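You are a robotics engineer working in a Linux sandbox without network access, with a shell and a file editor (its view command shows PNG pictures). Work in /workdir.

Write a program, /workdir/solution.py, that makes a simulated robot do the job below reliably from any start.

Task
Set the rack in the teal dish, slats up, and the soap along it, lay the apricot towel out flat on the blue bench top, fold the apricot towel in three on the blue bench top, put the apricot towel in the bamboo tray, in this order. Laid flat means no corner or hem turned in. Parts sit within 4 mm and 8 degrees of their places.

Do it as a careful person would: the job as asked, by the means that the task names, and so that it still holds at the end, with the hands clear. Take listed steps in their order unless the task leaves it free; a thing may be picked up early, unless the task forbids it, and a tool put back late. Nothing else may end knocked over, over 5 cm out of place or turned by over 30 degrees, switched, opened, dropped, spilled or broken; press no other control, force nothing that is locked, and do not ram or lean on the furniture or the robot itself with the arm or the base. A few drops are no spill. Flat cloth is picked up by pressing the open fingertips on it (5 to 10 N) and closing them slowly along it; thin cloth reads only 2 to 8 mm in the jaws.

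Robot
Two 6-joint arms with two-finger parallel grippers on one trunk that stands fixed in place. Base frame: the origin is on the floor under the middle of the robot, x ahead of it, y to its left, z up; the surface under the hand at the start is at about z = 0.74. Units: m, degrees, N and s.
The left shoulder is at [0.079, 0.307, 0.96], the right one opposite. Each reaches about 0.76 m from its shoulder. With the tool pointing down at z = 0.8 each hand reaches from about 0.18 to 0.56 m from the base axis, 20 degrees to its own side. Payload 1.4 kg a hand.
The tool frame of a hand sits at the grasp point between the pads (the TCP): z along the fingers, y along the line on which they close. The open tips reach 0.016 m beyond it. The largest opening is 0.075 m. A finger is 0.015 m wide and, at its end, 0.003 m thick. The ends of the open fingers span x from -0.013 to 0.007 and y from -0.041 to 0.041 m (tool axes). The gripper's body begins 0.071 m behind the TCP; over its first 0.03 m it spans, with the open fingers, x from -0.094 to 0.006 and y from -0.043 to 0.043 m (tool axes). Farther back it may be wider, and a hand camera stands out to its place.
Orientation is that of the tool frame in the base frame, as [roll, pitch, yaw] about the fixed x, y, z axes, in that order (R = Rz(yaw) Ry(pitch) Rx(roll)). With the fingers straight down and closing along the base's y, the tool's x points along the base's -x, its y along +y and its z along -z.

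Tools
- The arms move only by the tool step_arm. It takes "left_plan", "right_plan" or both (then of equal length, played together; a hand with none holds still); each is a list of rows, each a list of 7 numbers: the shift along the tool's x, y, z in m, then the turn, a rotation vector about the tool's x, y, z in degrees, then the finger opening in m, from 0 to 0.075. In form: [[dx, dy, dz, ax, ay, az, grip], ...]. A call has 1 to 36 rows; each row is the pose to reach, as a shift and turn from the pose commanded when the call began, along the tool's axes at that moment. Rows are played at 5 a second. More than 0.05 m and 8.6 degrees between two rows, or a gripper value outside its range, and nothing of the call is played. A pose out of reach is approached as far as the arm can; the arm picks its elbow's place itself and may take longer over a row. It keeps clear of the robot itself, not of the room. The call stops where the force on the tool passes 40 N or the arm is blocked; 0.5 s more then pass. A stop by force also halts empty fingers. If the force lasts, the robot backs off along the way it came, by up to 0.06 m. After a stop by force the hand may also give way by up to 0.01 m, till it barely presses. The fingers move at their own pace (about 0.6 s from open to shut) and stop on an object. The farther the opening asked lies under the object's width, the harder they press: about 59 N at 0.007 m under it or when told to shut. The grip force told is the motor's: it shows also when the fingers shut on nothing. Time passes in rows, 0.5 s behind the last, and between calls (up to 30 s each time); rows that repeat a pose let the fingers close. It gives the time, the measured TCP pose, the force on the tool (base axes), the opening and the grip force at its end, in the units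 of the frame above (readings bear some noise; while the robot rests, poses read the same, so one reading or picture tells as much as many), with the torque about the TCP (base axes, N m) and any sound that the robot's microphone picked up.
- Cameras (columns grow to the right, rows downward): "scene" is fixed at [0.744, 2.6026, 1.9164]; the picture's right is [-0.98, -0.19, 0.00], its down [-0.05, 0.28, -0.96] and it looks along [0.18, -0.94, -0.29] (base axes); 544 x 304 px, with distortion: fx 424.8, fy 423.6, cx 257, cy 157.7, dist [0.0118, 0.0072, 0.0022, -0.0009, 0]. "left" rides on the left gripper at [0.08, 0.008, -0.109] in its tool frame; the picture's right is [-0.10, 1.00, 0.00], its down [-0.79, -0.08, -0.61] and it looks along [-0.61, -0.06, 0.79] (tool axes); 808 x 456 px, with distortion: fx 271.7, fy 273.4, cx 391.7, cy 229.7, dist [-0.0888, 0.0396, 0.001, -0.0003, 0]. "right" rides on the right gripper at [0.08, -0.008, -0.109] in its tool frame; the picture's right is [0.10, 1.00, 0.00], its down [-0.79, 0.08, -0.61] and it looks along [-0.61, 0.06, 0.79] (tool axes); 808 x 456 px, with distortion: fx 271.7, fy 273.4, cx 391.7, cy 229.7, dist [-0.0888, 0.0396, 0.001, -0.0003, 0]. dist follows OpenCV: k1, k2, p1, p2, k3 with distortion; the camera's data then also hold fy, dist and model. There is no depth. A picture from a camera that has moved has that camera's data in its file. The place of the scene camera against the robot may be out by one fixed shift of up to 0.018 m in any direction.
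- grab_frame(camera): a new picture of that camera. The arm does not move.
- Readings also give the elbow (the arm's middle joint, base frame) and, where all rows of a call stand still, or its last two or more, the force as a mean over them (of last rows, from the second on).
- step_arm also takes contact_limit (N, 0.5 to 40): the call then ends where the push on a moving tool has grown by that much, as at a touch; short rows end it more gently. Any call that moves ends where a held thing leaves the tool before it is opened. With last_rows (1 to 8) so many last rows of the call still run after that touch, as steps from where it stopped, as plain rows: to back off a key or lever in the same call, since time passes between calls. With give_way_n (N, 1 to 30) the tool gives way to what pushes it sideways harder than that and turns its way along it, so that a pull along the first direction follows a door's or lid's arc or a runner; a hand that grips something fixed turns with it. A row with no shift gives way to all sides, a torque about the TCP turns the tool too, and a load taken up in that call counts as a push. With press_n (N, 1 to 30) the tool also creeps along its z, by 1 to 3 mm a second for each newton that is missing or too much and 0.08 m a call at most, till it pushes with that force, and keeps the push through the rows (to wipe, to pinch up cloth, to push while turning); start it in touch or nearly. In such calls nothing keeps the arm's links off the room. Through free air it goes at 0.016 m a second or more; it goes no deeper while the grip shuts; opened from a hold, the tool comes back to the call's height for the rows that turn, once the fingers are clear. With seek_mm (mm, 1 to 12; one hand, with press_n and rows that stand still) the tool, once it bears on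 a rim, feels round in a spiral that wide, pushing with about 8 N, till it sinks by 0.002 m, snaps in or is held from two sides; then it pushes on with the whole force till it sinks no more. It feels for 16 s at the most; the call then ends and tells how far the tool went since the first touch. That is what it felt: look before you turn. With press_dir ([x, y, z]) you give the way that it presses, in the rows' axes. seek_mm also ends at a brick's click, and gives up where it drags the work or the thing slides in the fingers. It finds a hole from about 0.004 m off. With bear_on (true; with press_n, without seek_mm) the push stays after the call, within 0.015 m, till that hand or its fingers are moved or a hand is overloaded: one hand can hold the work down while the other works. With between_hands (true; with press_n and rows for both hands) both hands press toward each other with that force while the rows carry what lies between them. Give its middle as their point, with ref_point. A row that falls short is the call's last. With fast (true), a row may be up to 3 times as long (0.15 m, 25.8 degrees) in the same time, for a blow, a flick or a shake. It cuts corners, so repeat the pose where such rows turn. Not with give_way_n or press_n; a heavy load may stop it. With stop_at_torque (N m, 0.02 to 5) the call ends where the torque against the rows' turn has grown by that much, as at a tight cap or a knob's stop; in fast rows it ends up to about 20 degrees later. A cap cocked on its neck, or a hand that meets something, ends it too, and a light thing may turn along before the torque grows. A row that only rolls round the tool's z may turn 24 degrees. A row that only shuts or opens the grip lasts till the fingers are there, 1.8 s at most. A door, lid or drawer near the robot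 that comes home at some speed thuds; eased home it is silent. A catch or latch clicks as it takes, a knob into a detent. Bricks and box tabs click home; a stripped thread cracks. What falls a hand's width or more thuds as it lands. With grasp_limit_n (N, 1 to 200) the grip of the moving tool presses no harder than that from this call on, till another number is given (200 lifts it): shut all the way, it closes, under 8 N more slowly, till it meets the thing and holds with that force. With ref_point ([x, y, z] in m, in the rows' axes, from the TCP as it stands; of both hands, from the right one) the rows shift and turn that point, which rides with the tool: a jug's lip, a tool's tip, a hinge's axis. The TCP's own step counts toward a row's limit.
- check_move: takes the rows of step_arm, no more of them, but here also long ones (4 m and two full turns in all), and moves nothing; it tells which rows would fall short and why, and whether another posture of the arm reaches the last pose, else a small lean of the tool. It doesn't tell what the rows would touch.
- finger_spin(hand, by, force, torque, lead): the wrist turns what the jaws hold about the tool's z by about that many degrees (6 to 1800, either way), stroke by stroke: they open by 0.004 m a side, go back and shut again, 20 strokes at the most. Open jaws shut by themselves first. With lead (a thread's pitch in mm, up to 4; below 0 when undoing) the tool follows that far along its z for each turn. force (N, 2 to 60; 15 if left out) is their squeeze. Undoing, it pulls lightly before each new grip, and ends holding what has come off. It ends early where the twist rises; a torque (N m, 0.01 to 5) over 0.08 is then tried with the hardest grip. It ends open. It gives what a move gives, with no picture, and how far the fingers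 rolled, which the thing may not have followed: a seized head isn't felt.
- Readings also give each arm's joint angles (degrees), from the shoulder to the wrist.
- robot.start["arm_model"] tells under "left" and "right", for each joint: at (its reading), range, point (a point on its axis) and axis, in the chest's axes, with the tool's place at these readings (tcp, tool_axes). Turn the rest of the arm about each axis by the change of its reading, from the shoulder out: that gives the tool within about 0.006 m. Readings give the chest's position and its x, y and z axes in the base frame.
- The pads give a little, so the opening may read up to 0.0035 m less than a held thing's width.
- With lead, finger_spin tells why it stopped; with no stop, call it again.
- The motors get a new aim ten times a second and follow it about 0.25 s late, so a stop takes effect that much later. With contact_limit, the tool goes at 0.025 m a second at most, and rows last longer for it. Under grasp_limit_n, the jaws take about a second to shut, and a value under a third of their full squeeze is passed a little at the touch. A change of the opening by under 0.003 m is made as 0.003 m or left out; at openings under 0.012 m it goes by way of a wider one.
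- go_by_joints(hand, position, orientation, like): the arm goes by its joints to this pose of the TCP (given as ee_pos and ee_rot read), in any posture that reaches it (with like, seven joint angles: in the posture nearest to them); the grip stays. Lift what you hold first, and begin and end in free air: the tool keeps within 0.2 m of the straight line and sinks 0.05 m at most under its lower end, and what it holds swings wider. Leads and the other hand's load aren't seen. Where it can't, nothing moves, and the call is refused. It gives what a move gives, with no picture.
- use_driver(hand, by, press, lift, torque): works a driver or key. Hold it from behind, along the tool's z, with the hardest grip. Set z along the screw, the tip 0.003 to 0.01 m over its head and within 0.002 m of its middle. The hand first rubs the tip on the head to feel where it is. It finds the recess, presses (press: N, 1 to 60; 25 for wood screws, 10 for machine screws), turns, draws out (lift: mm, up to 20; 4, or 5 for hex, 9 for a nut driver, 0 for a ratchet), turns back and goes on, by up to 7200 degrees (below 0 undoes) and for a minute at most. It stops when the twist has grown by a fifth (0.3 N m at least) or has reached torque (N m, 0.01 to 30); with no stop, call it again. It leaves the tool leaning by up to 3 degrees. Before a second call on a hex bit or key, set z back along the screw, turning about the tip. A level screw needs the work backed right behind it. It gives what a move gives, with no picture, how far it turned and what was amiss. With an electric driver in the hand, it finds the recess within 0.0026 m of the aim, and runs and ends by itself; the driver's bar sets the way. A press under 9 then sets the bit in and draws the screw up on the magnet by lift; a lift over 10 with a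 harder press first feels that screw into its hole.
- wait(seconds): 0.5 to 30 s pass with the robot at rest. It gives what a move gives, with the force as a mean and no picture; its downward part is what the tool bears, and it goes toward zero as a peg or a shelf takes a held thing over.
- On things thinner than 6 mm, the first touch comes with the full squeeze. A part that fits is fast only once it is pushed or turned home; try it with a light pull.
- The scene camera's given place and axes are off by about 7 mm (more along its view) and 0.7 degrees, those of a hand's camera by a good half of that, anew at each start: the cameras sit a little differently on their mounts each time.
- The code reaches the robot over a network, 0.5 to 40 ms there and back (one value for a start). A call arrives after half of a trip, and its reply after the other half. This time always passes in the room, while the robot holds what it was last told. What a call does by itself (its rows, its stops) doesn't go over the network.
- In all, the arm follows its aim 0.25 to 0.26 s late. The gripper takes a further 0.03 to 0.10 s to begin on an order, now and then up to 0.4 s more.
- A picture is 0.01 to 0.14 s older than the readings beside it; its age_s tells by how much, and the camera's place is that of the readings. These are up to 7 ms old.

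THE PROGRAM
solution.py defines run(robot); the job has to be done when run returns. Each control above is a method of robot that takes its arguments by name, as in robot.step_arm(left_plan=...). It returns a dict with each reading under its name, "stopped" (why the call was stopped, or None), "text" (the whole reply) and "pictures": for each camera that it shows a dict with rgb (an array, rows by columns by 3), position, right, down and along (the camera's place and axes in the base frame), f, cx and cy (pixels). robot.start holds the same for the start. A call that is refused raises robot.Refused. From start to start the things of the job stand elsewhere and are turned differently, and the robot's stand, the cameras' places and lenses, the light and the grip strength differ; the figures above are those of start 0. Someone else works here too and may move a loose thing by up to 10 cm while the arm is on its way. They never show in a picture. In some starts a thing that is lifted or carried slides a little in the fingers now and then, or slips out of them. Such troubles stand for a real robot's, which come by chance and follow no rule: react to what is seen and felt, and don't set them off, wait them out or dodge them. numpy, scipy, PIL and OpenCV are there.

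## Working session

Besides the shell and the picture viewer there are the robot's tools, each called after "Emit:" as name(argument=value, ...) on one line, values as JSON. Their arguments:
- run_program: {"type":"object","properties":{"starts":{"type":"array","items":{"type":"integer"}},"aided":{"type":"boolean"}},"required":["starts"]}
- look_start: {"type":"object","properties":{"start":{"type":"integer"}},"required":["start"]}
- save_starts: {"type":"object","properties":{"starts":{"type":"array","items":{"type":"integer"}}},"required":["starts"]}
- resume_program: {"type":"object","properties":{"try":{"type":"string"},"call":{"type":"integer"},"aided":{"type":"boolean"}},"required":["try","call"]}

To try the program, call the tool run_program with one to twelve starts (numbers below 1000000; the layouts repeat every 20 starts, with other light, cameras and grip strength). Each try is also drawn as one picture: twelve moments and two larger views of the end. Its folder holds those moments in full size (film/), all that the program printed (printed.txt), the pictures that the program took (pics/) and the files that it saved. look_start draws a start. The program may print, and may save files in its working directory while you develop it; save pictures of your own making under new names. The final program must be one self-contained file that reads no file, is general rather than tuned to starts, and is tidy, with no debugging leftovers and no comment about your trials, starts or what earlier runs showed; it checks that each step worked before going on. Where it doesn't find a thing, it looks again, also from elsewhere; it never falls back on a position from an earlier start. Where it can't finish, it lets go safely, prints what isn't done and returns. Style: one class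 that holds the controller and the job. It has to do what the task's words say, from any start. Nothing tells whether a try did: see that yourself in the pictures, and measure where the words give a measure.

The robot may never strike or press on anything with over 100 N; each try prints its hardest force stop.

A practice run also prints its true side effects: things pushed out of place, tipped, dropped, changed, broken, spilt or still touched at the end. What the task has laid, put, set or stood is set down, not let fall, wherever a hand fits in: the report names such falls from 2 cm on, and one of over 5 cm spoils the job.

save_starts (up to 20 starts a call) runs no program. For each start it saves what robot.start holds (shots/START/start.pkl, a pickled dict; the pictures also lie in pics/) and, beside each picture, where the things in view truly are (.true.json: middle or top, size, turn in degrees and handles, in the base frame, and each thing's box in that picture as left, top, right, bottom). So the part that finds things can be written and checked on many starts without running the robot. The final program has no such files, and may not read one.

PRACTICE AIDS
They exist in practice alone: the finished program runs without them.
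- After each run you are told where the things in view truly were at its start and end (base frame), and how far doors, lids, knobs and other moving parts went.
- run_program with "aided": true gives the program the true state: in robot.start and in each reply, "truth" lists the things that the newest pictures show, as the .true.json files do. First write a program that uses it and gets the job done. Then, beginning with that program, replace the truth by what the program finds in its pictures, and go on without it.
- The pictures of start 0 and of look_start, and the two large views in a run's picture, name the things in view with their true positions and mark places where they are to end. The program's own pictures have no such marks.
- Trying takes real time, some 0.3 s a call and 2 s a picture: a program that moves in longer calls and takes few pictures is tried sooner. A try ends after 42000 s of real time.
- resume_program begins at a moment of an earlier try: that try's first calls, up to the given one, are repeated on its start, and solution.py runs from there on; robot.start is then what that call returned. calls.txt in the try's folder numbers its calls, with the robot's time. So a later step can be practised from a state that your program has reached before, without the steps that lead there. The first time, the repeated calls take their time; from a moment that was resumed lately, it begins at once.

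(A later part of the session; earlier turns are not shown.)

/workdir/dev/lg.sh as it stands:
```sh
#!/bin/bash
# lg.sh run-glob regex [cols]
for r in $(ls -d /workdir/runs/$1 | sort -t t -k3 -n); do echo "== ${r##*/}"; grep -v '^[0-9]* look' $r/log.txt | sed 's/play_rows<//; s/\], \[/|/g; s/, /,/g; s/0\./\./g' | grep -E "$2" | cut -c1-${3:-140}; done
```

Emit:
run_program(starts=[0,1,2,5,6,8,11,15,16,17], aided=true)

```text
start 0: the program ran to its end; ended at 437 s after 263 calls; force stops 0; side effects: apricot towel is still touched; picture: runs/019_start0/film.png
truly, at the start (base frame, m): teal soap dish middle [0.384, -0.089, 0.748], turned 101.0 degrees; slatted soap rack middle [0.335, -0.215, 0.751], turned -17.0 degrees; lavender guest soap middle [0.389, 0.048, 0.752], turned -44.0 degrees; apricot towel middle [0.417, -0.38, 0.76], its own corners [[0.327, -0.283, 0.769], [0.322, -0.463, 0.747], [0.497, -0.479, 0.782], [0.511, -0.29, 0.747]], 31% lying open; blue bench top top [0.628, 0.07, 0.74], turned -90.0 degrees; guest tray top [0.472, 0.482, 0.745], turned -92.0 degrees; towel basket middle [0.419, -0.38, 0.757], turned -92.0 degrees; bamboo tray middle [0.472, 0.482, 0.75], turned -92.0 degrees
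truly, at the end (base frame, m): teal soap dish middle [0.384, -0.089, 0.748], turned 101.0 degrees; slatted soap rack middle [0.335, -0.215, 0.751], turned -17.0 degrees; lavender guest soap middle [0.389, 0.048, 0.752], turned -44.0 degrees; apricot towel middle [0.671, 0.052, 0.782], its own corners [[0.655, 0.16, 0.749], [0.617, 0.181, 0.82], [0.555, -0.096, 0.751], [0.703, -0.158, 0.744]], 38% lying open; blue bench top top [0.628, 0.07, 0.74], turned -90.0 degrees; guest tray top [0.472, 0.482, 0.745], turned -92.0 degrees; flush valve board middle [0.638, 0.07, 0.548], turned -90.0 degrees; towel basket middle [0.419, -0.38, 0.757], turned -92.0 degrees; bamboo tray middle [0.472, 0.482, 0.75], turned -92.0 degrees; small red t-shirt middle [0.825, 0.536, 0.774], its own corners (two of the hem, then the upper outer ends) [[0.836, 0.504, 0.752], [0.843, 0.53, 0.745], [0.911, 0.594, 0.745], [0.725, 0.509, 0.746]], the middle of its top edge [0.808, 0.58, 0.746], 21% lying open; dry washing basket middle [0.823, 0.535, 0.765], turned -90.0 degrees
the towel would not lie flat
263 w 0.0027 0.0047 sim 437.3 real 4635

start 1: the program ran to its end; ended at 359 s after 194 calls; force stops 0; side effects: none; picture: runs/019_start1/film.png
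truly, at the start (base frame, m): teal soap dish middle [0.316, -0.018, 0.748], turned 171.0 degrees; slatted soap rack middle [0.295, -0.156, 0.751], turned -178.0 degrees; lavender guest soap middle [0.297, 0.134, 0.752], turned -1.0 degrees; apricot towel middle [0.466, -0.281, 0.76], its own corners [[0.366, -0.196, 0.769], [0.382, -0.375, 0.747], [0.558, -0.37, 0.782], [0.549, -0.18, 0.747]], 31% lying open; blue bench top top [0.578, 0.17, 0.74], turned -90.0 degrees; guest tray top [0.433, 0.551, 0.745], turned -94.0 degrees; towel basket middle [0.468, -0.281, 0.757], turned -85.0 degrees
truly, at the end (base frame, m): teal soap dish middle [0.316, -0.018, 0.748], turned 171.0 degrees; slatted soap rack middle [0.295, -0.156, 0.751], turned -178.0 degrees; lavender guest soap middle [0.297, 0.134, 0.752], turned -1.0 degrees; apricot towel middle [0.589, 0.061, 0.743], its own corners [[0.716, 0.29, 0.743], [0.458, 0.28, 0.744], [0.449, -0.144, 0.744], [0.705, -0.158, 0.752]], 99% lying open; blue bench top top [0.578, 0.17, 0.74], turned -90.0 degrees; guest tray top [0.433, 0.551, 0.745], turned -94.0 degrees; bamboo tray middle [0.433, 0.551, 0.75], turned -94.0 degrees; towel basket middle [0.468, -0.281, 0.757], turned -85.0 degrees
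194 w 0.0748 0.075 sim 358.9 real 3563

start 2: the program ran to its end; ended at 298 s after 175 calls; force stops 0; side effects: apricot towel is still touched; picture: runs/019_start2/film.png
truly, at the start (base frame, m): teal soap dish middle [0.275, -0.086, 0.748], turned -85.0 degrees; slatted soap rack middle [0.271, -0.209, 0.751], turned -92.0 degrees; lavender guest soap middle [0.29, 0.054, 0.752], turned 110.0 degrees; apricot towel middle [0.328, -0.382, 0.76], its own corners [[0.225, -0.3, 0.769], [0.247, -0.479, 0.747], [0.423, -0.468, 0.782], [0.408, -0.279, 0.747]], 31% lying open; blue bench top top [0.528, 0.07, 0.74], turned -90.0 degrees; guest tray top [0.37, 0.478, 0.745], turned -85.0 degrees; towel basket middle [0.33, -0.382, 0.757], turned -83.0 degrees
truly, at the end (base frame, m): teal soap dish middle [0.275, -0.086, 0.748], turned -85.0 degrees; slatted soap rack middle [0.271, -0.209, 0.751], turned -92.0 degrees; lavender guest soap middle [0.29, 0.054, 0.752], turned 110.0 degrees; apricot towel middle [0.545, 0.02, 1.15], its own corners [[0.55, 0.077, 1.132], [0.509, 0.037, 1.299], [0.525, 0.064, 1.012], [0.595, 0.011, 0.915]], 12% lying open; blue bench top top [0.528, 0.07, 0.74], turned -90.0 degrees; guest tray top [0.37, 0.478, 0.745], turned -85.0 degrees; flush valve board middle [0.538, 0.07, 0.548], turned -90.0 degrees; towel basket middle [0.33, -0.382, 0.757], turned -83.0 degrees
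no lowest corner
175 w 0.0024 0.0748 sim 298.5 real 3170

start 5: the program ran to its end; ended at 35 s after 22 calls; force stops 0; side effects: apricot towel is still touched; picture: runs/019_start5/film.png
truly, at the start (base frame, m): teal soap dish middle [0.446, 0.018, 0.748], turned -78.0 degrees; slatted soap rack middle [0.386, -0.11, 0.751], turned -95.0 degrees; lavender guest soap middle [0.418, 0.133, 0.752], turned -7.0 degrees; apricot towel middle [0.573, -0.253, 0.76], its own corners [[0.508, -0.139, 0.769], [0.462, -0.313, 0.747], [0.629, -0.368, 0.782], [0.685, -0.186, 0.747]], 31% lying open; blue bench top top [0.678, 0.17, 0.74], turned -90.0 degrees; guest tray top [0.528, 0.512, 0.745], turned -97.0 degrees; towel basket middle [0.575, -0.253, 0.757], turned -105.0 degrees; bamboo tray middle [0.528, 0.512, 0.75], turned -97.0 degrees
truly, at the end (base frame, m): teal soap dish middle [0.446, 0.018, 0.748], turned -78.0 degrees; slatted soap rack middle [0.386, -0.11, 0.751], turned -95.0 degrees; lavender guest soap middle [0.418, 0.133, 0.752], turned -7.0 degrees; apricot towel middle [0.541, -0.009, 1.168], its own corners [[0.508, -0.024, 1.095], [0.543, -0.049, 1.072], [0.571, -0.02, 1.037], [0.542, 0.048, 1.051]], 14% lying open; blue bench top top [0.678, 0.17, 0.74], turned -90.0 degrees; guest tray top [0.528, 0.512, 0.745], turned -97.0 degrees; towel basket middle [0.575, -0.253, 0.757], turned -105.0 degrees
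no lowest corner
22 w 0.0749 0.0081 sim 34.8 real 382

start 6: the program ran to its end; ended at 201 s after 116 calls; force stops 0; side effects: none; picture: runs/019_start6/film.png
truly, at the start (base frame, m): teal soap dish middle [0.337, -0.116, 0.748], turned 12.0 degrees; slatted soap rack middle [0.307, -0.271, 0.751], turned -137.0 degrees; lavender guest soap middle [0.303, 0.044, 0.752], turned 62.0 degrees; apricot towel middle [0.512, -0.345, 0.76], its own corners [[0.381, -0.328, 0.769], [0.493, -0.469, 0.747], [0.637, -0.369, 0.782], [0.526, -0.215, 0.747]], 32% lying open; blue bench top top [0.578, 0.02, 0.74], turned -90.0 degrees; guest tray top [0.435, 0.388, 0.745], turned -89.0 degrees; bamboo tray middle [0.435, 0.388, 0.75], turned -89.0 degrees; towel basket middle [0.513, -0.343, 0.757], turned -52.0 degrees
truly, at the end (base frame, m): teal soap dish middle [0.337, -0.116, 0.748], turned 12.0 degrees; slatted soap rack middle [0.307, -0.271, 0.751], turned -137.0 degrees; lavender guest soap middle [0.303, 0.044, 0.752], turned 62.0 degrees; apricot towel middle [0.561, 0.027, 0.753], its own corners [[0.468, 0.24, 0.745], [0.547, 0.182, 0.753], [0.458, -0.177, 0.746], [0.709, -0.112, 0.743]], 49% lying open; blue bench top top [0.578, 0.02, 0.74], turned -90.0 degrees; guest tray top [0.435, 0.388, 0.745], turned -89.0 degrees; bamboo tray middle [0.435, 0.388, 0.75], turned -89.0 degrees; towel basket middle [0.513, -0.344, 0.757], turned -52.0 degrees
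116 w 0.0749 0.0749 sim 201.1 real 2071

start 8: the program ran to its end; ended at 350 s after 197 calls; force stops 0; side effects: apricot towel is still touched; picture: runs/019_start8/film.png
truly, at the start (base frame, m): teal soap dish middle [0.404, -0.127, 0.748], turned -80.0 degrees; slatted soap rack middle [0.401, -0.27, 0.751], turned -75.0 degrees; lavender guest soap middle [0.417, 0.038, 0.752], turned -66.0 degrees; apricot towel middle [0.505, -0.445, 0.76], its own corners [[0.408, -0.356, 0.769], [0.418, -0.536, 0.747], [0.594, -0.537, 0.782], [0.592, -0.347, 0.747]], 30% lying open; blue bench top top [0.678, 0.02, 0.74], turned -90.0 degrees; guest tray top [0.53, 0.359, 0.745], turned -86.0 degrees; bamboo tray middle [0.53, 0.359, 0.75], turned -86.0 degrees; towel basket middle [0.507, -0.445, 0.757], turned -87.0 degrees
truly, at the end (base frame, m): teal soap dish middle [0.404, -0.127, 0.748], turned -80.0 degrees; slatted soap rack middle [0.401, -0.27, 0.751], turned -75.0 degrees; lavender guest soap middle [0.417, 0.038, 0.752], turned -66.0 degrees; apricot towel middle [0.544, 0.02, 1.181], its own corners [[0.479, 0.0, 1.151], [0.493, 0.039, 1.305], [0.51, 0.029, 1.049], [0.596, 0.048, 0.948]], 14% lying open; blue bench top top [0.678, 0.02, 0.74], turned -90.0 degrees; guest tray top [0.53, 0.359, 0.745], turned -86.0 degrees; towel basket middle [0.507, -0.445, 0.757], turned -87.0 degrees
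no lowest corner
197 w 0.0024 0.0748 sim 349.7 real 3552

start 11: the program ran to its end; ended at 329 s after 180 calls; force stops 0; side effects: apricot towel is still touched; picture: runs/019_start11/film.png
truly, at the start (base frame, m): teal soap dish middle [0.431, 0.084, 0.748], turned 41.0 degrees; slatted soap rack middle [0.416, -0.059, 0.751], turned 56.0 degrees; lavender guest soap middle [0.392, 0.199, 0.752], turned 64.0 degrees; apricot towel middle [0.481, -0.249, 0.76], its own corners [[0.397, -0.148, 0.769], [0.382, -0.328, 0.747], [0.556, -0.353, 0.782], [0.58, -0.164, 0.747]], 31% lying open; blue bench top top [0.678, 0.22, 0.74], turned -90.0 degrees; guest tray top [0.532, 0.622, 0.745], turned -89.0 degrees; towel basket middle [0.483, -0.25, 0.757], turned -95.0 degrees
truly, at the end (base frame, m): teal soap dish middle [0.431, 0.084, 0.748], turned 41.0 degrees; slatted soap rack middle [0.416, -0.059, 0.751], turned 56.0 degrees; lavender guest soap middle [0.392, 0.199, 0.752], turned 64.0 degrees; apricot towel middle [0.716, 0.119, 0.762], its own corners [[0.572, 0.23, 0.745], [0.678, 0.291, 0.812], [0.714, -0.021, 0.743], [0.707, -0.1, 0.745]], 42% lying open; blue bench top top [0.678, 0.22, 0.74], turned -90.0 degrees; guest tray top [0.532, 0.622, 0.745], turned -89.0 degrees; towel basket middle [0.483, -0.25, 0.757], turned -95.0 degrees; flush valve board middle [0.688, 0.22, 0.548], turned -90.0 degrees; large float middle [0.603, 0.455, 0.552], turned -90.0 degrees; bamboo tray middle [0.532, 0.622, 0.75], turned -89.0 degrees; dry washing basket middle [0.875, 0.668, 0.765], turned -89.0 degrees
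the towel would not lie flat
180 w 0.0026 0.0749 sim 329.3 real 3211

start 15: the program ran to its end; ended at 202 s after 118 calls; force stops 0; side effects: apricot towel is still touched; picture: runs/019_start15/film.png
truly, at the start (base frame, m): teal soap dish middle [0.446, -0.112, 0.748], turned -163.0 degrees; slatted soap rack middle [0.419, -0.249, 0.751], turned -66.0 degrees; lavender guest soap middle [0.4, -0.003, 0.752], turned -18.0 degrees; apricot towel middle [0.479, -0.44, 0.76], its own corners [[0.387, -0.346, 0.769], [0.387, -0.526, 0.747], [0.563, -0.537, 0.782], [0.571, -0.347, 0.747]], 31% lying open; blue bench top top [0.678, 0.02, 0.74], turned -90.0 degrees; guest tray top [0.523, 0.386, 0.745], turned -86.0 degrees; towel basket middle [0.481, -0.44, 0.757], turned -90.0 degrees
truly, at the end (base frame, m): teal soap dish middle [0.446, -0.112, 0.748], turned -163.0 degrees; lavender guest soap middle [0.4, -0.003, 0.752], turned -18.0 degrees; apricot towel middle [0.504, 0.023, 1.067], its own corners [[0.576, 0.024, 1.054], [0.505, 0.037, 1.235], [0.416, -0.001, 0.934], [0.503, -0.013, 0.825]], 12% lying open; blue bench top top [0.678, 0.02, 0.74], turned -90.0 degrees; guest tray top [0.523, 0.386, 0.745], turned -86.0 degrees; towel basket middle [0.481, -0.44, 0.757], turned -90.0 degrees
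no lowest corner
118 w 0.0023 0.0745 sim 202.5 real 2216

start 16: the program ran to its end; ended at 310 s after 187 calls; force stops 0; side effects: apricot towel is still touched; picture: runs/019_start16/film.png
truly, at the start (base frame, m): teal soap dish middle [0.425, 0.071, 0.748], turned -166.0 degrees; slatted soap rack middle [0.421, -0.135, 0.751], turned 114.0 degrees; lavender guest soap middle [0.422, 0.183, 0.752], turned -92.0 degrees; apricot towel middle [0.594, -0.266, 0.76], its own corners [[0.485, -0.192, 0.769], [0.521, -0.369, 0.747], [0.696, -0.344, 0.782], [0.665, -0.156, 0.747]], 31% lying open; blue bench top top [0.678, 0.17, 0.74], turned -90.0 degrees; guest tray top [0.515, 0.531, 0.745], turned -93.0 degrees; bamboo tray middle [0.515, 0.531, 0.75], turned -93.0 degrees
truly, at the end (base frame, m): teal soap dish middle [0.425, 0.071, 0.748], turned -166.0 degrees; slatted soap rack middle [0.421, -0.135, 0.751], turned 114.0 degrees; lavender guest soap middle [0.422, 0.183, 0.752], turned -92.0 degrees; apricot towel middle [0.618, -0.008, 0.912], its own corners [[0.558, -0.096, 0.955], [0.574, -0.034, 1.075], [0.514, 0.068, 0.749], [0.56, 0.026, 0.787]], 15% lying open; blue bench top top [0.678, 0.17, 0.74], turned -90.0 degrees; guest tray top [0.515, 0.531, 0.745], turned -93.0 degrees; flush valve board middle [0.688, 0.17, 0.548], turned -90.0 degrees; bamboo tray middle [0.515, 0.531, 0.75], turned -93.0 degrees; towel basket middle [0.596, -0.265, 0.757], turned -78.0 degrees
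no lowest corner
187 w 0.075 0.005 sim 309.9 real 3541

start 17: the program ran to its end; ended at 432 s after 260 calls; force stops 0; side effects: apricot towel is still touched; picture: runs/019_start17/film.png
truly, at the start (base frame, m): teal soap dish middle [0.353, -0.065, 0.748], turned -102.0 degrees; slatted soap rack middle [0.368, -0.199, 0.751], turned 0.0 degrees; lavender guest soap middle [0.386, 0.113, 0.752], turned 160.0 degrees; apricot towel middle [0.534, -0.303, 0.76], its own corners [[0.446, -0.205, 0.769], [0.438, -0.385, 0.747], [0.613, -0.403, 0.782], [0.629, -0.214, 0.747]], 31% lying open; blue bench top top [0.628, 0.12, 0.74], turned -90.0 degrees; guest tray top [0.472, 0.47, 0.745], turned -96.0 degrees; towel basket middle [0.536, -0.303, 0.757], turned -93.0 degrees
truly, at the end (base frame, m): teal soap dish middle [0.353, -0.065, 0.748], turned -102.0 degrees; slatted soap rack middle [0.368, -0.199, 0.751], turned 0.0 degrees; lavender guest soap middle [0.386, 0.113, 0.752], turned 160.0 degrees; apricot towel middle [0.662, 0.078, 0.793], its own corners [[0.656, -0.115, 0.748], [0.578, -0.036, 0.743], [0.604, 0.181, 0.788], [0.652, 0.176, 0.798]], 37% lying open; blue bench top top [0.628, 0.12, 0.74], turned -90.0 degrees; guest tray top [0.472, 0.47, 0.745], turned -96.0 degrees; towel basket middle [0.536, -0.303, 0.757], turned -93.0 degrees; bamboo tray middle [0.472, 0.47, 0.75], turned -96.0 degrees
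the towel would not lie flat
260 w 0.0027 0.0044 sim 431.9 real 4670
```

```bash
cd /workdir/dev; ./lg.sh '019_start*' '##' 150
```

```text
== 019_start0
  ## round 10 {'left': None,'right': None} [[331,-281,29|326,-461,7|501,-477,42|515,-288,7]] .31
  ## fresh [ .475 -.013  .227] B8 -98 .037
  ## taken 31 LB28 RD51 [[557,-3,261|493,-10,219|562,-83,435|525,20,562]] .11
  ## round 34 {'left': 'hanging','right': None} LB25 [[508,79,517|509,30,552|564,-3,285|496,-11,244]] .13
  ## fresh [ .501 -.024  .193] D9 -9 .07
  ## fresh [ .499 -.022  .183] D2 20 .081
  ## taken 65 LB25 RD16 [[512,80,456|512,32,491|549,-18,222|523,6,188]] .11
  ## spread 66 LB22 RD18 [[515,217,263|444,181,330|526,-118,180|457,-129,304]] .25
  ## flap 69 LB21 [[697,223,7|619,182,72|592,-116,3|655,-174,3]] .32
  ## corners [([.592,-.113],28,.044,'C4')]
  ## again []
  ## round 73 {'left': 'hanging','right': None} LB21 [[697,223,7|619,183,73|592,-116,3|655,-174,3]] .32
  ## fresh [ .51  -.013  .182] D18 22 .078
  ## taken 92 LB25 RD26 [[522,34,424|509,37,465|553,6,194|519,10,168]] .1
  ## spread 93 LB22 RD26 [[510,202,262|443,171,330|442,-91,216|441,-128,305]] .23
  ## flap 96 LB21 [[668,215,19|620,171,80|583,-55,4|622,-151,3]] .29
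  ## corners []
  ## round 98 {'left': 'hanging','right': None} LB21 [[670,216,19|621,171,80|584,-55,4|623,-151,3]] .29
  ## fresh [ .547 -.009  .182] D5 91 .078
  ## taken 124 LB24 RD25 [[550,35,441|513,38,478|523,41,201|527,-7,184]] .1
  ## spread 125 LB22 RD19 [[470,192,266|444,174,331|493,-113,218|440,-128,323]] .22
  ## flap 128 LB21 [[646,216,23|619,178,81|673,-97,3|644,-155,4]] .29
  ## corners [([.768,.036],-143,.06,'C163')]
  ## round 130 {'left': 'hanging','right': None} LB21 [[645,216,23|619,178,81|673,-97,3|644,-155,4]] .29
  ## fresh [ .503 -.019  .192] D41 91 .108
  ## fresh [ .513 -.007  .193] D34 66 .105
  ## fresh [ .537 -.016  .185] D8 42 .072
  ## taken 160 LB25 RD7 [[535,18,449|507,40,482|513,80,206|537,13,186]] .1
  ## spread 161 LB22 RD8 [[472,185,264|444,179,333|533,-127,250|455,-127,315]] .22
  ## flap 164 LB21 [[641,217,18|618,183,78|739,-99,9|694,-153,5]] .32
  ## corners []
  ## round 166 {'left': 'hanging','right': None} LB21 [[641,217,18|618,183,78|739,-99,9|694,-153,5]] .32
  ## fresh [ .541 -.031  .193] D20 62 .091
  ## taken 192 LB25 RD15 [[537,22,449|509,39,485|547,28,207|534,6,191]] .09
  ## spread 193 LB22 RD15 [[469,183,265|446,176,334|483,-113,201|457,-124,302]] .23
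  ## flap 196 LB21 [[645,201,9|619,179,74|615,-77,4|630,-153,3]] .32
  ## corners [([.761,.027],-154,.042,'C179')]
  ## round 198 {'left': 'hanging','right': None} LB21 [[645,201,9|619,179,74|615,-77,4|630,-153,3]] .32
  ## fresh [ .558 -.026  .189] D6 89 .072
  ## taken 224 LB25 RD26 [[552,10,457|510,37,483|544,25,205|535,-26,189]] .1
  ## spread 225 LB22 RD23 [[469,125,271|445,174,332|492,-119,203|439,-128,327]] .21
  ## flap 228 LB21 [[650,170,9|618,179,78|644,-104,3|635,-148,3]] .31
  ## corners [([.634,-.147],31,.038,'D3'),([.753,.036],-147,.04,'A168')]
  ## again []
  ## round 232 {'left': 'hanging','right': None} LB20 [[650,170,9|618,179,78|644,-104,3|635,-148,3]] .31
  ## fresh [ .524 -.035  .188] D5 65 .073
  ## taken 251 LB24 RD14 [[530,21,455|502,43,488|502,22,205|513,-11,188]] .1
  ## spread 252 LB21 RD10 [[469,142,267|443,181,332|497,-113,159|452,-131,314]] .23
  ## flap 255 LB20 [[659,163,10|622,184,80|551,-102,3|710,-155,4]] .4
  ## corners [([.551,-.1],27,.084,'C3'),([.78,-.14],141,.058,'D71')]
  ## again [([.553,-.101],29,.082,'C3')]
== 019_start1
  ## round 10 {'left': None,'right': None} [[365,-194,29|381,-373,7|557,-368,42|548,-178,7]] .31
  ## fresh [.492 .009 .232] B7 -97 .037
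  ## fresh [.491 .011 .228] B3 7 .089
  ## taken 37 LB32 RD159 [[567,-48,277|483,5,230|576,-56,358|605,-42,442]] .13
  ## round 40 {'left': 'hanging','right': None} LB34 [[586,17,418|493,36,557|538,17,263|444,22,179]] .14
  ## fresh [ .461 -.024  .181] D2 98 .032
  ## taken 54 LB34 RD17 [[590,20,421|493,37,558|526,-11,264|459,-10,184]] .14
  ## spread 55 LB33 RD18 [[481,192,154|411,270,350|479,2,122|414,-109,313]] .21
  ## flap 58 LB32 [[521,209,4|589,277,100|495,19,3|630,-109,8]] .47
  ## corners [([.634,-.108],60,.038,'D8'),([.519,.206],-12,.062,'A5'),([.496,.02],10,.082,'C3')]
  ## again [([.499,.022],14,.084,'C5')]
  ## round 66 {'left': 'hanging','right': 'flat'} LB31 RC31 [[522,210,4|591,277,100|505,27,16|619,-102,9]] .45
  ## fresh [ .588 -.031  .105] A11 -85 .008
  ## taken 83 LA23 RC30 [[585,-32,101|462,-1,189|513,-39,548|569,3,358]] .11
  ## spread 84 LA23 RC30 [[412,276,327|515,233,247|414,-165,330|477,4,162]] .15
  ## flap 87 RC30 [[772,160,3|650,169,3|570,-216,80|532,-32,3]] .36
  ## corners [([.529,-.027],-20,.052,'D7')]
  ## round 89 {'left': None,'right': 'flat'} RC31 [[772,159,3|650,168,3|565,-218,75|532,-33,3]] .36
  ## fresh [ .576 -.028  .116] A6 -3 .044
  ## fresh [ .575 -.031  .113] A6 -20 .053
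  ## taken 110 LA20 RC30 [[597,-27,111|531,-5,195|503,-35,558|506,-76,375]] .11
  ## spread 111 LA18 RC29 [[401,259,307|453,255,403|424,-137,334|474,72,201]] .21
  ## flap 114 RC31 [[574,259,6|630,240,31|582,-156,89|579,36,3]] .34
  ## corners [([.575,.039],-26,.046,'D5'),([.771,.239],-142,.054,'B144')]
  ## round 116 {'left': None,'right': 'flat'} RC31 [[574,259,6|630,240,31|582,-156,88|579,36,3]] .34
  ## fresh [ .565 -.038  .114] A7 -4 .048
  ## fresh [ .57  -.027  .113] A8 -21 .055
  ## fresh [ .552 -.038  .114] A7 -89 .062
  ## taken 143 LA33 RC30 [[549,-88,114|498,-9,194|512,-41,558|515,-85,377]] .08
  ## spread 144 RC31 [[435,278,264|495,249,315|418,-156,329|483,-27,136]] .17
  ## flap 147 RC31 [[713,218,3|648,158,5|556,-235,66|491,-105,3]] .43
  ## corners [([.488,-.101],10,.07,'D5'),([.71,.222],-96,.048,'A5'),([.647,.155],-63,.05,'B5')]
  ## again []
  ## again []
  ## round 153 {'left': None,'right': 'flat'} RC31 [[713,218,3|648,158,5|556,-235,66|491,-105,3]] .43
  ## fresh [ .559 -.033  .123] A24 -90 .032
  ## taken 169 LA25 RC31 [[572,-51,113|451,-50,202|501,-34,559|498,-73,377]] .09
  ## spread 170 LA22 RC30 [[405,269,308|499,221,265|413,-160,329|478,-3,154]] .17
  ## flap 173 RC31 [[772,209,5|608,173,3|572,-209,74|523,-40,3]] .39
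  ## corners [([.604,.172],-51,.056,'B4'),([.52,-.035],-3,.09,'D6')]
  ## again [([.606,.176],-53,.052,'B4')]
  ## round 181 {'left': 'flat','right': 'flat'} LB19 RC32 [[772,211,3|620,158,3|569,-210,71|522,-40,3]] .36
  ## curtain 183 LB19 RC31 [[581,288,102|582,241,331|575,-109,321|597,-142,114]] .27
  ## curtain 184 LB18 RC32 [[588,289,106|582,252,338|575,-122,327|598,-144,117]] .26
  ## curtain 185 LB18 RC32 [[593,289,105|584,261,338|575,-130,329|611,-150,118]] .24
  ## laid 186 LB18 RC29 [[714,288,3|454,260,23|446,-133,27|698,-160,12]] .96
  ## released 188 [[714,288,3|456,278,4|447,-146,4|703,-160,12]] .99
  ## end 194 [[714,288,3|456,278,4|447,-146,4|703,-160,12]] .99
== 019_start2
  ## round 10 {'left': None,'right': None} [[224,-299,29|246,-478,7|422,-467,42|407,-278,7]] .31
  ## fresh [ .483 -.007  .23 ] B4 0 .048
  ## taken 31 LB24 RD60 [[567,-2,277|486,-13,227|590,-67,446|581,-15,588]] .1
  ## round 34 {'left': 'hanging','right': None} LB30 [[584,19,389|504,40,553|513,115,294|515,0,174]] .12
  ## fresh [ .523 -.037  .178] D2 -13 .03
  ## taken 48 LB30 RD7 [[591,18,394|503,41,556|520,99,291|545,-46,182]] .11
  ## spread 49 LB29 RD9 [[483,161,125|416,222,339|464,-122,247|422,-172,308]] .17
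  ## flap 52 LB28 [[477,162,3|586,226,82|622,-84,3|634,-161,3]] .44
  ## corners [([.598,-.116],20,.042,'C40'),([.701,-.149],137,.046,'D67'),([.473,.163],-16,.052,'A5')]
  ## again []
  ## again [([.483,.168],-15,.062,'A8')]
  ## round 64 {'left': 'hanging','right': None} LB27 [[496,173,3|587,228,81|624,-83,3|635,-161,3]] .42
  ## fresh [.58  .011 .195] D2 64 .025
  ## taken 80 LB29 RD11 [[525,76,401|503,43,568|520,72,303|593,24,198]] .11
  ## spread 81 LB28 RD11 [[466,137,120|416,219,333|478,-139,294|419,-169,311]] .17
  ## flap 84 LB28 [[484,149,3|590,219,88|641,-95,5|652,-165,3]] .45
  ## corners [([.48,.148],-10,.056,'A4')]
  ## again [([.485,.157],-10,.082,'A8')]
  ## round 94 {'left': 'hanging','right': None} LB28 [[473,143,3|589,221,87|641,-94,5|652,-165,3]] .46
  ## fresh [.586 .007 .187] D2 64 .009
  ## taken 110 LB29 RD16 [[543,83,396|509,43,563|528,76,295|597,16,189]] .11
  ## spread 111 LB28 RD14 [[466,145,121|414,216,336|485,-140,269|415,-169,315]] .17
  ## flap 114 LB27 [[480,161,3|591,218,94|661,-88,12|633,-162,3]] .45
  ## corners []
  ## round 116 {'left': 'hanging','right': None} LB27 [[480,161,3|591,219,94|661,-88,12|633,-162,3]] .45
  ## fresh [ .562 -.015  .187] D1 18 .026
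  ## taken 131 LB29 RD13 [[561,68,396|505,44,567|576,70,289|573,-18,186]] .11
  ## spread 132 LB28 RD13 [[472,133,128|415,221,338|486,-136,284|416,-174,317]] .16
  ## flap 135 LB27 [[485,142,3|591,228,86|659,-96,3|685,-158,3]] .47
  ## corners [([.773,-.128],153,.066,'D92'),([.482,.144],-10,.056,'A5')]
  ## again [([.488,.15],-8,.066,'A8')]
  ## round 145 {'left': 'hanging','right': None} LB27 [[476,131,3|591,229,84|659,-95,3|686,-158,3]] .47
  ## fresh [.664 .004 .215] D67 86 .076
  ## fresh [.593 .004 .178] D6 63 .08
  ## fresh [.583 .003 .173] D8 19 .031
== 019_start5
  ## round 10 {'left': None,'right': None} [[510,-138,29|464,-312,7|631,-367,42|687,-185,7]] .31
== 019_start6
  ## round 10 {'left': None,'right': None} [[378,-331,29|490,-472,7|634,-372,42|523,-218,7]] .32
  ## fresh [.589 .001 .187] B12 -62 .036
  ## taken 31 LB29 RD64 [[524,-55,243|602,-32,181|614,-59,435|559,22,596]] .1
  ## round 34 {'left': 'hanging','right': None} LA24 [[515,5,560|521,9,550|479,16,263|439,-41,256]] .14
  ## fresh [.439 .003 .189] D26 -8 .061
  ## taken 59 LA21 RD24 [[517,5,499|523,10,489|489,30,203|437,-6,192]] .11
  ## spread 60 LB30 RD24 [[466,180,291|417,196,297|455,-74,107|414,-123,337]] .24
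  ## flap 63 LB36 [[648,196,40|587,202,46|458,-64,3|613,-124,9]] .51
  ## corners [([.461,-.059],21,.1,'C5'),([.665,-.149],119,.068,'D58')]
  ## again [([.46,-.062],22,.08,'C3')]
  ## round 71 {'left': 'hanging','right': 'flat'} LB37 RC34 [[638,191,39|586,204,43|463,-57,25|606,-118,9]] .47
  ## fresh [.546 .043 .177] A25 -91 .05
  ## taken 88 LA29 RC37 [[535,44,170|535,81,223|516,-42,543|545,-63,399]] .11
  ## spread 89 LA29 RC34 [[399,208,331|436,199,391|409,-190,322|494,-77,138]] .22
  ## flap 92 RC33 [[710,268,5|720,175,11|575,-199,64|533,-54,5]] .42
  ## corners [([.716,.27],-109,.044,'A7'),([.612,.213],-28,.048,'A113'),([.532,-.047],-14,.1,'D8')]
  ## again []
  ## again [([.729,.272],-113,.076,'A17')]
  ## round 103 {'left': 'flat','right': 'flat'} LA13 RC32 [[743,248,15|747,175,15|576,-200,64|536,-53,5]] .42
  ## curtain 105 LA10 RC33 [[606,200,348|636,159,294|571,-147,319|603,-130,147]] .28
  ## curtain 106 LA10 RC33 [[608,208,347|637,164,296|575,-160,321|622,-140,148]] .29
  ## curtain 107 LA11 RC33 [[608,219,346|637,172,299|575,-170,322|624,-140,147]] .31
  ## laid 108 LA17 RC31 [[490,222,14|541,183,16|459,-173,30|705,-113,3]] .47
  ## released 110 [[464,239,5|543,181,13|454,-178,6|705,-113,3]] .49
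  ## end 116 [[465,240,5|544,182,13|455,-177,6|706,-112,3]] .49
== 019_start8
  ## round 10 {'left': None,'right': None} [[420,-359,29|430,-539,7|606,-540,42|604,-350,7]] .3
  ## fresh [.468 .015 .236] B10 4 .084
  ## taken 31 LB30 RD162 [[571,-36,283|463,1,235|573,-45,371|550,15,430]] .12
  ## round 34 {'left': 'hanging','right': None} LB37 [[572,55,419|491,38,557|497,97,304|520,-23,203]] .13
  ## fresh [ .531 -.042  .206] D11 39 .045
  ## taken 48 LB37 RD10 [[573,51,421|490,39,560|463,121,315|543,-17,211]] .1
  ## spread 49 LB37 RD15 [[527,169,134|459,201,344|515,-100,194|472,-156,311]] .23
  ## flap 52 LB36 [[545,182,7|633,201,88|617,-90,3|658,-161,3]] .4
  ## corners [([.617,-.09],30,.046,'C3'),([.548,.188],-35,.054,'A9')]
  ## again []
  ## round 56 {'left': 'hanging','right': None} LB35 [[547,182,7|635,201,88|619,-90,3|660,-161,3]] .4
  ## fresh [.5   .014 .172] C25 1 .08
  ## fresh [.48  .021 .098] D27 95 .027
  ## taken 81 LB33 RD38 [[591,53,301|503,43,443|539,-25,183|478,10,92]] .13
  ## spread 82 LB36 RD33 [[521,27,190|458,196,344|535,-79,169|451,-158,335]] .18
  ## flap 85 LB34 [[655,60,3|632,198,92|604,-71,3|641,-175,11]] .31
  ## corners []
  ## round 87 {'left': 'hanging','right': None} LB34 [[656,60,3|633,198,92|605,-71,3|642,-175,11]] .31
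  ## fresh [ .451 -.005  .215] D17 97 .044
  ## taken 102 LB36 RD38 [[580,43,420|495,41,565|564,27,307|456,-21,217]] .14
  ## spread 103 LB36 RD32 [[519,104,146|461,198,345|541,-77,148|453,-159,337]] .2
  ## flap 106 LB34 [[567,111,7|634,198,89|590,-69,3|628,-164,7]] .4
  ## corners [([.591,-.065],19,.084,'C4'),([.754,-.142],141,.052,'D127'),([.567,.111],-8,.056,'A7')]
  ## again []
  ## round 110 {'left': 'hanging','right': None} LB33 [[568,111,7|635,198,88|591,-69,3|629,-164,7]] .4
  ## fresh [.648 .047 .228] D50 39 .053
  ## taken 126 LB35 RD33 [[510,79,412|501,44,560|522,48,293|647,45,222]] .11
  ## spread 127 LB35 RD27 [[526,113,135|460,200,341|535,-124,274|454,-163,320]] .17
  ## flap 130 LB33 [[558,131,7|636,199,91|657,-96,3|686,-166,3]] .38
  ## corners [([.773,-.141],128,.042,'D90'),([.557,.131],-10,.06,'A7')]
  ## round 132 {'left': 'hanging','right': None} LB33 [[558,131,7|636,200,91|657,-96,3|686,-166,3]] .38
  ## fresh [.572 .043 .209] D5 4 .092
  ## fresh [.571 .042 .207] D4 65 .077
  ## fresh [.57  .043 .208] D3 44 .093
  ## taken 159 LB34 RD18 [[510,27,407|500,42,564|560,8,306|613,53,220]] .11
  ## spread 160 LB35 RD19 [[490,176,132|460,203,348|521,-140,403|483,-147,301]] .3
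  ## flap 163 LB34 [[535,213,8|636,201,94|608,-91,3|675,-194,5]] .52
  ## corners [([.676,-.194],67,.054,'D5'),([.795,-.154],158,.056,'D125'),([.539,.224],-42,.052,'A13')]
  ## again []
  ## round 167 {'left': 'hanging','right': None} LB33 [[536,213,8|637,202,93|609,-91,3|676,-194,5]] .52
  ## fresh [.593 .031 .208] D3 3 .079
  ## fresh [.594 .029 .209] D5 18 .087
  ## fresh [.587 .033 .209] D4 63 .081
== 019_start11
  ## round 10 {'left': None,'right': None} [[390,-148,29|375,-328,7|549,-353,42|573,-164,7]] .31
  ## fresh [ .48  -.009  .236] B8 -26 .057
  ## taken 31 LB29 RD65 [[565,5,280|484,6,230|556,-85,436|512,30,566]] .11
  ## round 34 {'left': 'hanging','right': None} LB29 [[575,17,392|501,36,559|494,160,294|516,-9,164]] .13
  ## fresh [ .515 -.047  .171] D2 -13 .019
  ## taken 48 LB29 RD11 [[585,15,399|502,37,562|511,94,272|526,-48,174]] .1
  ## spread 49 LB27 RD7 [[563,209,138|506,285,337|567,-56,271|512,-108,307]] .17
  ## flap 52 LB26 [[584,246,6|676,294,80|663,-11,3|706,-87,3]] .42
  ## corners [([.672,-.045],9,.04,'C35'),([.781,-.093],138,.046,'D75'),([.585,.249],-18,.056,'A6')]
  ## round 54 {'left': 'hanging','right': None} LB26 [[584,246,6|676,294,80|663,-11,3|706,-87,3]] .42
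  ## fresh [ .527 -.027  .172] D2 -9 .017
  ## taken 69 LB28 RD16 [[553,96,398|513,39,558|594,66,275|542,-31,171]] .11
  ## spread 70 LB25 RD17 [[549,224,123|502,282,331|540,-69,229|506,-104,305]] .18
  ## flap 73 LB25 [[575,237,6|677,287,76|664,-21,3|714,-103,3]] .4
  ## corners [([.666,-.019],30,.038,'C4'),([.714,-.105],50,.058,'D3'),([.576,.239],-18,.058,'A6')]
  ## round 75 {'left': 'hanging','right': None} LB24 [[575,237,6|677,288,76|664,-21,3|714,-103,3]] .4
  ## fresh [ .532 -.023  .174] D2 -8 .026
  ## taken 90 LB26 RD17 [[546,99,400|512,38,561|574,71,270|539,-25,173]] .12
  ## spread 91 LB24 RD12 [[565,207,136|506,282,336|552,-80,280|506,-104,308]] .16
  ## flap 94 LB24 [[582,235,6|677,290,81|728,-16,3|711,-89,4]] .39
  ## corners [([.674,-.048],24,.048,'D54'),([.584,.236],-14,.052,'A6')]
  ## round 96 {'left': 'hanging','right': None} LB24 [[582,235,6|677,290,81|728,-16,3|711,-89,4]] .39
  ## fresh [ .532 -.013  .177] D3 -8 .034
  ## taken 111 LB25 RD14 [[540,98,406|511,39,567|593,37,273|552,-22,177]] .12
  ## spread 112 LB23 RD17 [[549,216,127|505,282,332|567,-62,272|512,-99,302]] .18
  ## flap 115 LB25 [[579,238,5|678,289,77|718,-20,3|698,-93,5]] .39
  ## corners [([.669,-.054],17,.038,'D49'),([.78,-.082],136,.064,'D82'),([.582,.24],-18,.056,'A6')]
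  ## round 117 {'left': 'hanging','right': None} LB25 [[579,238,5|678,289,77|718,-20,3|698,-93,5]] .39
  ## fresh [ .521 -.016  .181] D12 18 .037
  ## taken 132 LB25 RD17 [[531,91,399|509,39,563|561,-7,261|535,-8,172]] .11
  ## spread 133 LB24 RD18 [[550,229,123|506,281,332|553,-56,200|508,-102,298]] .2
  ## flap 136 LB23 [[567,224,5|675,286,66|656,-37,3|698,-121,5]] .42
  ## corners [([.569,.226],-19,.062,'A5')]
  ## round 138 {'left': 'hanging','right': None} LB23 [[567,224,5|675,286,66|656,-37,3|698,-121,5]] .42
  ## fresh [ .545 -.017  .172] D2 -8 .023
  ## taken 153 LB25 RD6 [[540,98,402|511,39,564|571,77,264|565,-28,173]] .12
  ## spread 154 LB23 RD10 [[565,192,138|505,285,332|580,-69,286|517,-104,299]] .17
  ## flap 157 LB24 [[600,201,5|680,295,80|703,-8,3|727,-96,4]] .37
  ## corners [([.604,.196],5,.06,'A8'),([.728,-.098],63,.08,'D4')]
  ## round 159 {'left': 'hanging','right': None} LB24 [[600,201,5|680,295,80|703,-8,3|727,-96,4]] .37
  ## fresh [ .527 -.022  .168] D5 -9 .026
  ## taken 174 LB26 RD12 [[556,87,398|514,39,562|582,50,269|546,-32,171]] .11
  ## spread 175 LB24 RD15 [[554,222,127|506,283,335|573,-68,264|512,-104,303]] .18
  ## flap 178 LB24 [[569,228,5|675,289,72|711,-23,3|704,-102,5]] .42
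  ## corners [([.679,-.064],20,.04,'D44'),([.777,-.1],137,.044,'D72'),([.572,.23],-15,.048,'A5')]
== 019_start15
  ## round 10 {'left': None,'right': None} [[390,-347,29|390,-527,7|566,-538,42|574,-348,7]] .31
  ## fresh [.547 .03  .191] B4 -15 .045
  ## taken 31 LB19 RD70 [[628,-35,263|545,9,191|579,-94,435|599,-35,590]] .12
  ## round 34 {'left': 'hanging','right': None} LB18 [[588,-12,397|509,29,565|501,109,302|511,-84,189]] .13
  ## fresh [ .524 -.049  .188] D6 -11 .035
  ## taken 48 LB18 RD13 [[600,2,401|508,29,566|501,64,287|550,-52,188]] .11
  ## spread 49 LB19 RD10 [[588,107,139|528,208,328|587,-122,306|530,-167,311]] .17
  ## flap 52 LB22 [[601,101,3|695,225,61|691,-88,4|767,-168,3]] .42
  ## corners [([.767,-.173],72,.08,'D5'),([.863,-.131],161,.052,'D102'),([.604,.096],7,.064,'A5')]
  ## round 54 {'left': 'hanging','right': None} LB22 [[601,100,3|695,224,61|691,-89,4|767,-169,3]] .42
  ## fresh [.449 .007 .17 ] D8 101 .026
  ## taken 69 LB17 RD11 [[603,3,396|515,29,570|518,-22,268|459,25,168]] .13
  ## spread 70 LB18 RD9 [[571,72,155|524,224,328|584,-81,152|531,-177,318]] .19
  ## flap 73 LB21 [[620,87,4|695,231,66|632,-65,3|738,-188,5]] .41
  ## corners [([.621,.082],7,.084,'A5'),([.634,-.062],24,.048,'C4')]
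  ## again []
  ## round 77 {'left': 'hanging','right': None} LB21 [[620,87,4|695,231,66|632,-65,3|738,-188,5]] .41
  ## fresh [.387 .035 .184] C53 106 .056
  ## fresh [.405 .041 .154] C92 85 .113
  ## fresh [.493 .003 .109] D52 64 .139
== 019_start16
  ## round 10 {'left': None,'right': None} [[479,-194,29|515,-371,7|690,-346,42|659,-158,7]] .31
  ## fresh [.568 .017 .181] C7 6 .037
  ## taken 42 LC26 RA114 [[514,-29,399|516,-72,352|612,12,186|607,8,232]] .12
  ## round 45 {'left': 'hanging','right': None} LC25 [[456,-6,228|568,46,225|540,10,492|541,21,539]] .12
  ## fresh [.455 .025 .183] A29 -6 .078
  ## taken 63 LC23 RA12 [[463,3,193|586,36,199|537,28,465|527,44,509]] .13
  ## spread 64 LC27 RA13 [[498,-44,325|523,18,107|520,235,299|546,211,338]] .21
  ## flap 67 LC25 [[706,-51,3|557,62,3|707,246,57|731,234,97]] .42
  ## corners [([.557,.06],18,.064,'B3'),([.706,-.051],59,.038,'A3')]
  ## again []
  ## round 71 {'left': 'hanging','right': None} LC25 [[707,-51,3|558,62,3|708,246,57|732,234,97]] .42
  ## fresh [ .499 -.04   .162] A30 46 .058
  ## taken 90 LD26 RA19 [[484,-26,177|594,28,177|559,29,443|539,33,482]] .12
  ## spread 91 LC27 RA19 [[495,-43,327|556,-26,158|517,225,298|547,208,335]] .2
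  ## flap 94 LC26 [[670,-41,3|660,-8,3|705,239,55|730,228,95]] .28
  ## corners []
  ## round 96 {'left': 'hanging','right': None} LC26 [[670,-41,3|660,-8,3|705,239,55|729,228,95]] .28
  ## fresh [ .506 -.019  .181] A13 43 .067
  ## taken 114 LC25 RA33 [[508,-40,189|597,61,188|540,14,456|529,26,494]] .12
  ## spread 115 LC26 RA34 [[482,-45,338|538,-26,151|515,219,300|541,198,341]] .21
  ## flap 118 LC26 [[709,-49,3|607,21,3|700,234,56|723,220,97]] .38
  ## corners [([.608,.022],28,.1,'B3'),([.706,-.048],54,.042,'A4')]
  ## round 120 {'left': 'hanging','right': None} LC26 [[709,-49,3|607,21,3|700,234,56|723,220,97]] .38
  ## fresh [ .526 -.019  .188] A9 92 .07
  ## taken 138 LC25 RA22 [[544,-21,181|567,73,180|541,17,446|526,26,485]] .11
  ## spread 139 LC25 RA24 [[488,-42,326|582,-49,210|516,218,300|543,197,340]] .2
  ## flap 142 LC25 [[658,-54,3|686,-33,3|692,229,46|723,222,83]] .29
  ## corners []
  ## round 144 {'left': 'hanging','right': None} LC25 [[658,-54,3|686,-33,3|692,229,46|723,222,83]] .29
  ## fresh [.495 .035 .181] A14 -1 .07
  ## taken 162 LC26 RA17 [[499,17,191|578,44,193|552,20,458|523,26,498]] .14
  ## spread 163 LC25 RA17 [[497,-39,316|557,19,103|516,222,300|542,203,340]] .22
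  ## flap 166 LC26 [[687,-73,3|561,33,3|696,232,43|726,228,81]] .41
  ## corners [([.562,.033],19,.09,'B3'),([.683,-.072],54,.05,'A5')]
  ## again [([.562,.038],17,.1,'B5')]
  ## round 174 {'left': 'hanging','right': 'flat'} LC26 RB37 [[682,-67,3|573,42,4|697,233,43|727,229,81]] .38
== 019_start17
  ## round 10 {'left': None,'right': None} [[448,-208,29|440,-388,7|615,-406,42|631,-217,7]] .31
  ## fresh [.593 .002 .187] C26 -40 .038
  ## taken 42 LC30 RA117 [[478,-38,399|517,-78,341|587,-23,191|510,-8,229]] .11
  ## round 45 {'left': 'hanging','right': None} LC20 [[393,-11,311|529,-20,329|504,19,569|499,74,609]] .14
  ## fresh [ .406 -.006  .167] A25 -8 .072
  ## taken 62 LC18 RA37 [[393,8,174|534,-1,188|507,16,430|503,71,470]] .13
  ## spread 63 LD28 RA40 [[392,-84,334|465,-28,111|400,189,298|456,201,311]] .19
  ## flap 66 LD34 [[609,-122,28|521,-34,3|573,197,44|628,219,57]] .36
  ## corners [([.704,-.107],161,.04,'A78')]
  ## again []
  ## round 70 {'left': 'hanging','right': None} LC32 [[634,-127,28|546,-39,3|598,193,44|653,214,57]] .36
  ## fresh [ .473 -.029  .192] A22 50 .076
  ## taken 89 LC22 RA29 [[476,-30,187|582,23,208|535,26,440|518,63,466]] .12
  ## spread 90 LC26 RA27 [[404,-85,327|480,-33,110|426,171,300|476,168,311]] .19
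  ## flap 93 LC32 [[601,-100,7|490,-17,3|595,181,42|646,188,52]] .41
  ## corners [([.491,-.016],14,.096,'B3')]
  ## again [([.49,-.015],14,.1,'B3')]
  ## round 103 {'left': 'hanging','right': None} LC32 [[597,-90,8|493,-7,3|595,180,42|647,187,51]] .4
  ## fresh [ .502 -.041  .186] A6 10 .081
  ## taken 122 LC19 RA21 [[508,-17,182|589,79,195|528,31,428|525,64,457]] .13
  ## spread 123 LC28 RA18 [[413,-79,322|496,-32,108|424,171,297|472,166,309]] .19
  ## flap 126 LC33 [[596,-119,3|549,-31,3|596,179,42|647,185,52]] .37
  ## corners [([.598,-.117],44,.038,'A3')]
  ## again []
  ## round 130 {'left': 'hanging','right': None} LC33 [[596,-119,3|549,-31,3|596,180,42|647,185,52]] .37
  ## fresh [ .468 -.023  .188] A7 25 .055
  ## taken 149 LC20 RA22 [[473,-27,195|582,41,206|533,29,442|525,60,470]] .13
  ## spread 150 LC27 RA23 [[414,-93,335|481,-36,108|428,169,296|472,161,309]] .19
  ## flap 153 LC33 [[614,-135,3|477,-25,3|595,177,41|643,178,52]] .43
  ## corners [([.477,-.025],15,.072,'B3')]
  ## again [([.477,-.022],14,.096,'B4')]
  ## round 163 {'left': 'hanging','right': None} LC33 [[602,-127,3|478,-1,3|596,176,41|646,177,50]] .41
  ## fresh [.487 .005 .183] A46 8 .072
  ## taken 182 LC19 RA21 [[498,-11,185|598,51,201|528,30,432|524,63,461]] .12
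  ## spread 183 LC28 RA20 [[413,-94,327|495,-50,111|424,163,297|470,153,309]] .19
  ## flap 186 LC33 [[597,-132,3|464,-14,3|596,171,43|646,173,54]] .43
  ## corners [([.464,-.012],11,.088,'B3')]
  ## again [([.465,-.009],10,.1,'B5')]
  ## round 196 {'left': 'hanging','right': None} LC34 [[586,-124,4|466,-1,6|597,172,42|646,172,52]] .42
  ## fresh [.487 .009 .19 ] A55 7 .078
  ## fresh [ .484 -.029  .186] A26 34 .063
  ## taken 221 LC19 RA17 [[489,-32,197|588,60,206|526,26,441|523,58,470]] .12
  ## spread 222 LC28 RA18 [[424,-92,338|500,-43,113|426,169,296|472,156,308]] .18
  ## flap 225 LC34 [[620,-146,17|555,-49,3|594,180,41|642,178,50]] .37
  ## corners [([.68,-.136],139,.048,'A63')]
  ## again []
  ## round 229 {'left': 'hanging','right': None} LC34 [[620,-146,17|555,-49,3|594,180,41|642,178,51]] .37
  ## fresh [ .489 -.054  .187] A41 49 .062
  ## taken 248 LC21 RA23 [[474,-42,191|587,27,206|534,27,441|527,55,470]] .13
  ## spread 249 LC27 RA24 [[411,-96,336|499,-47,110|426,168,298|472,154,310]] .18
  ## flap 252 LC34 [[629,-145,3|558,-43,3|601,175,50|650,172,61]] .38
  ## corners [([.629,-.143],45,.038,'A3')]
  ## again [([.63,-.146],46,.04,'A3')]
```

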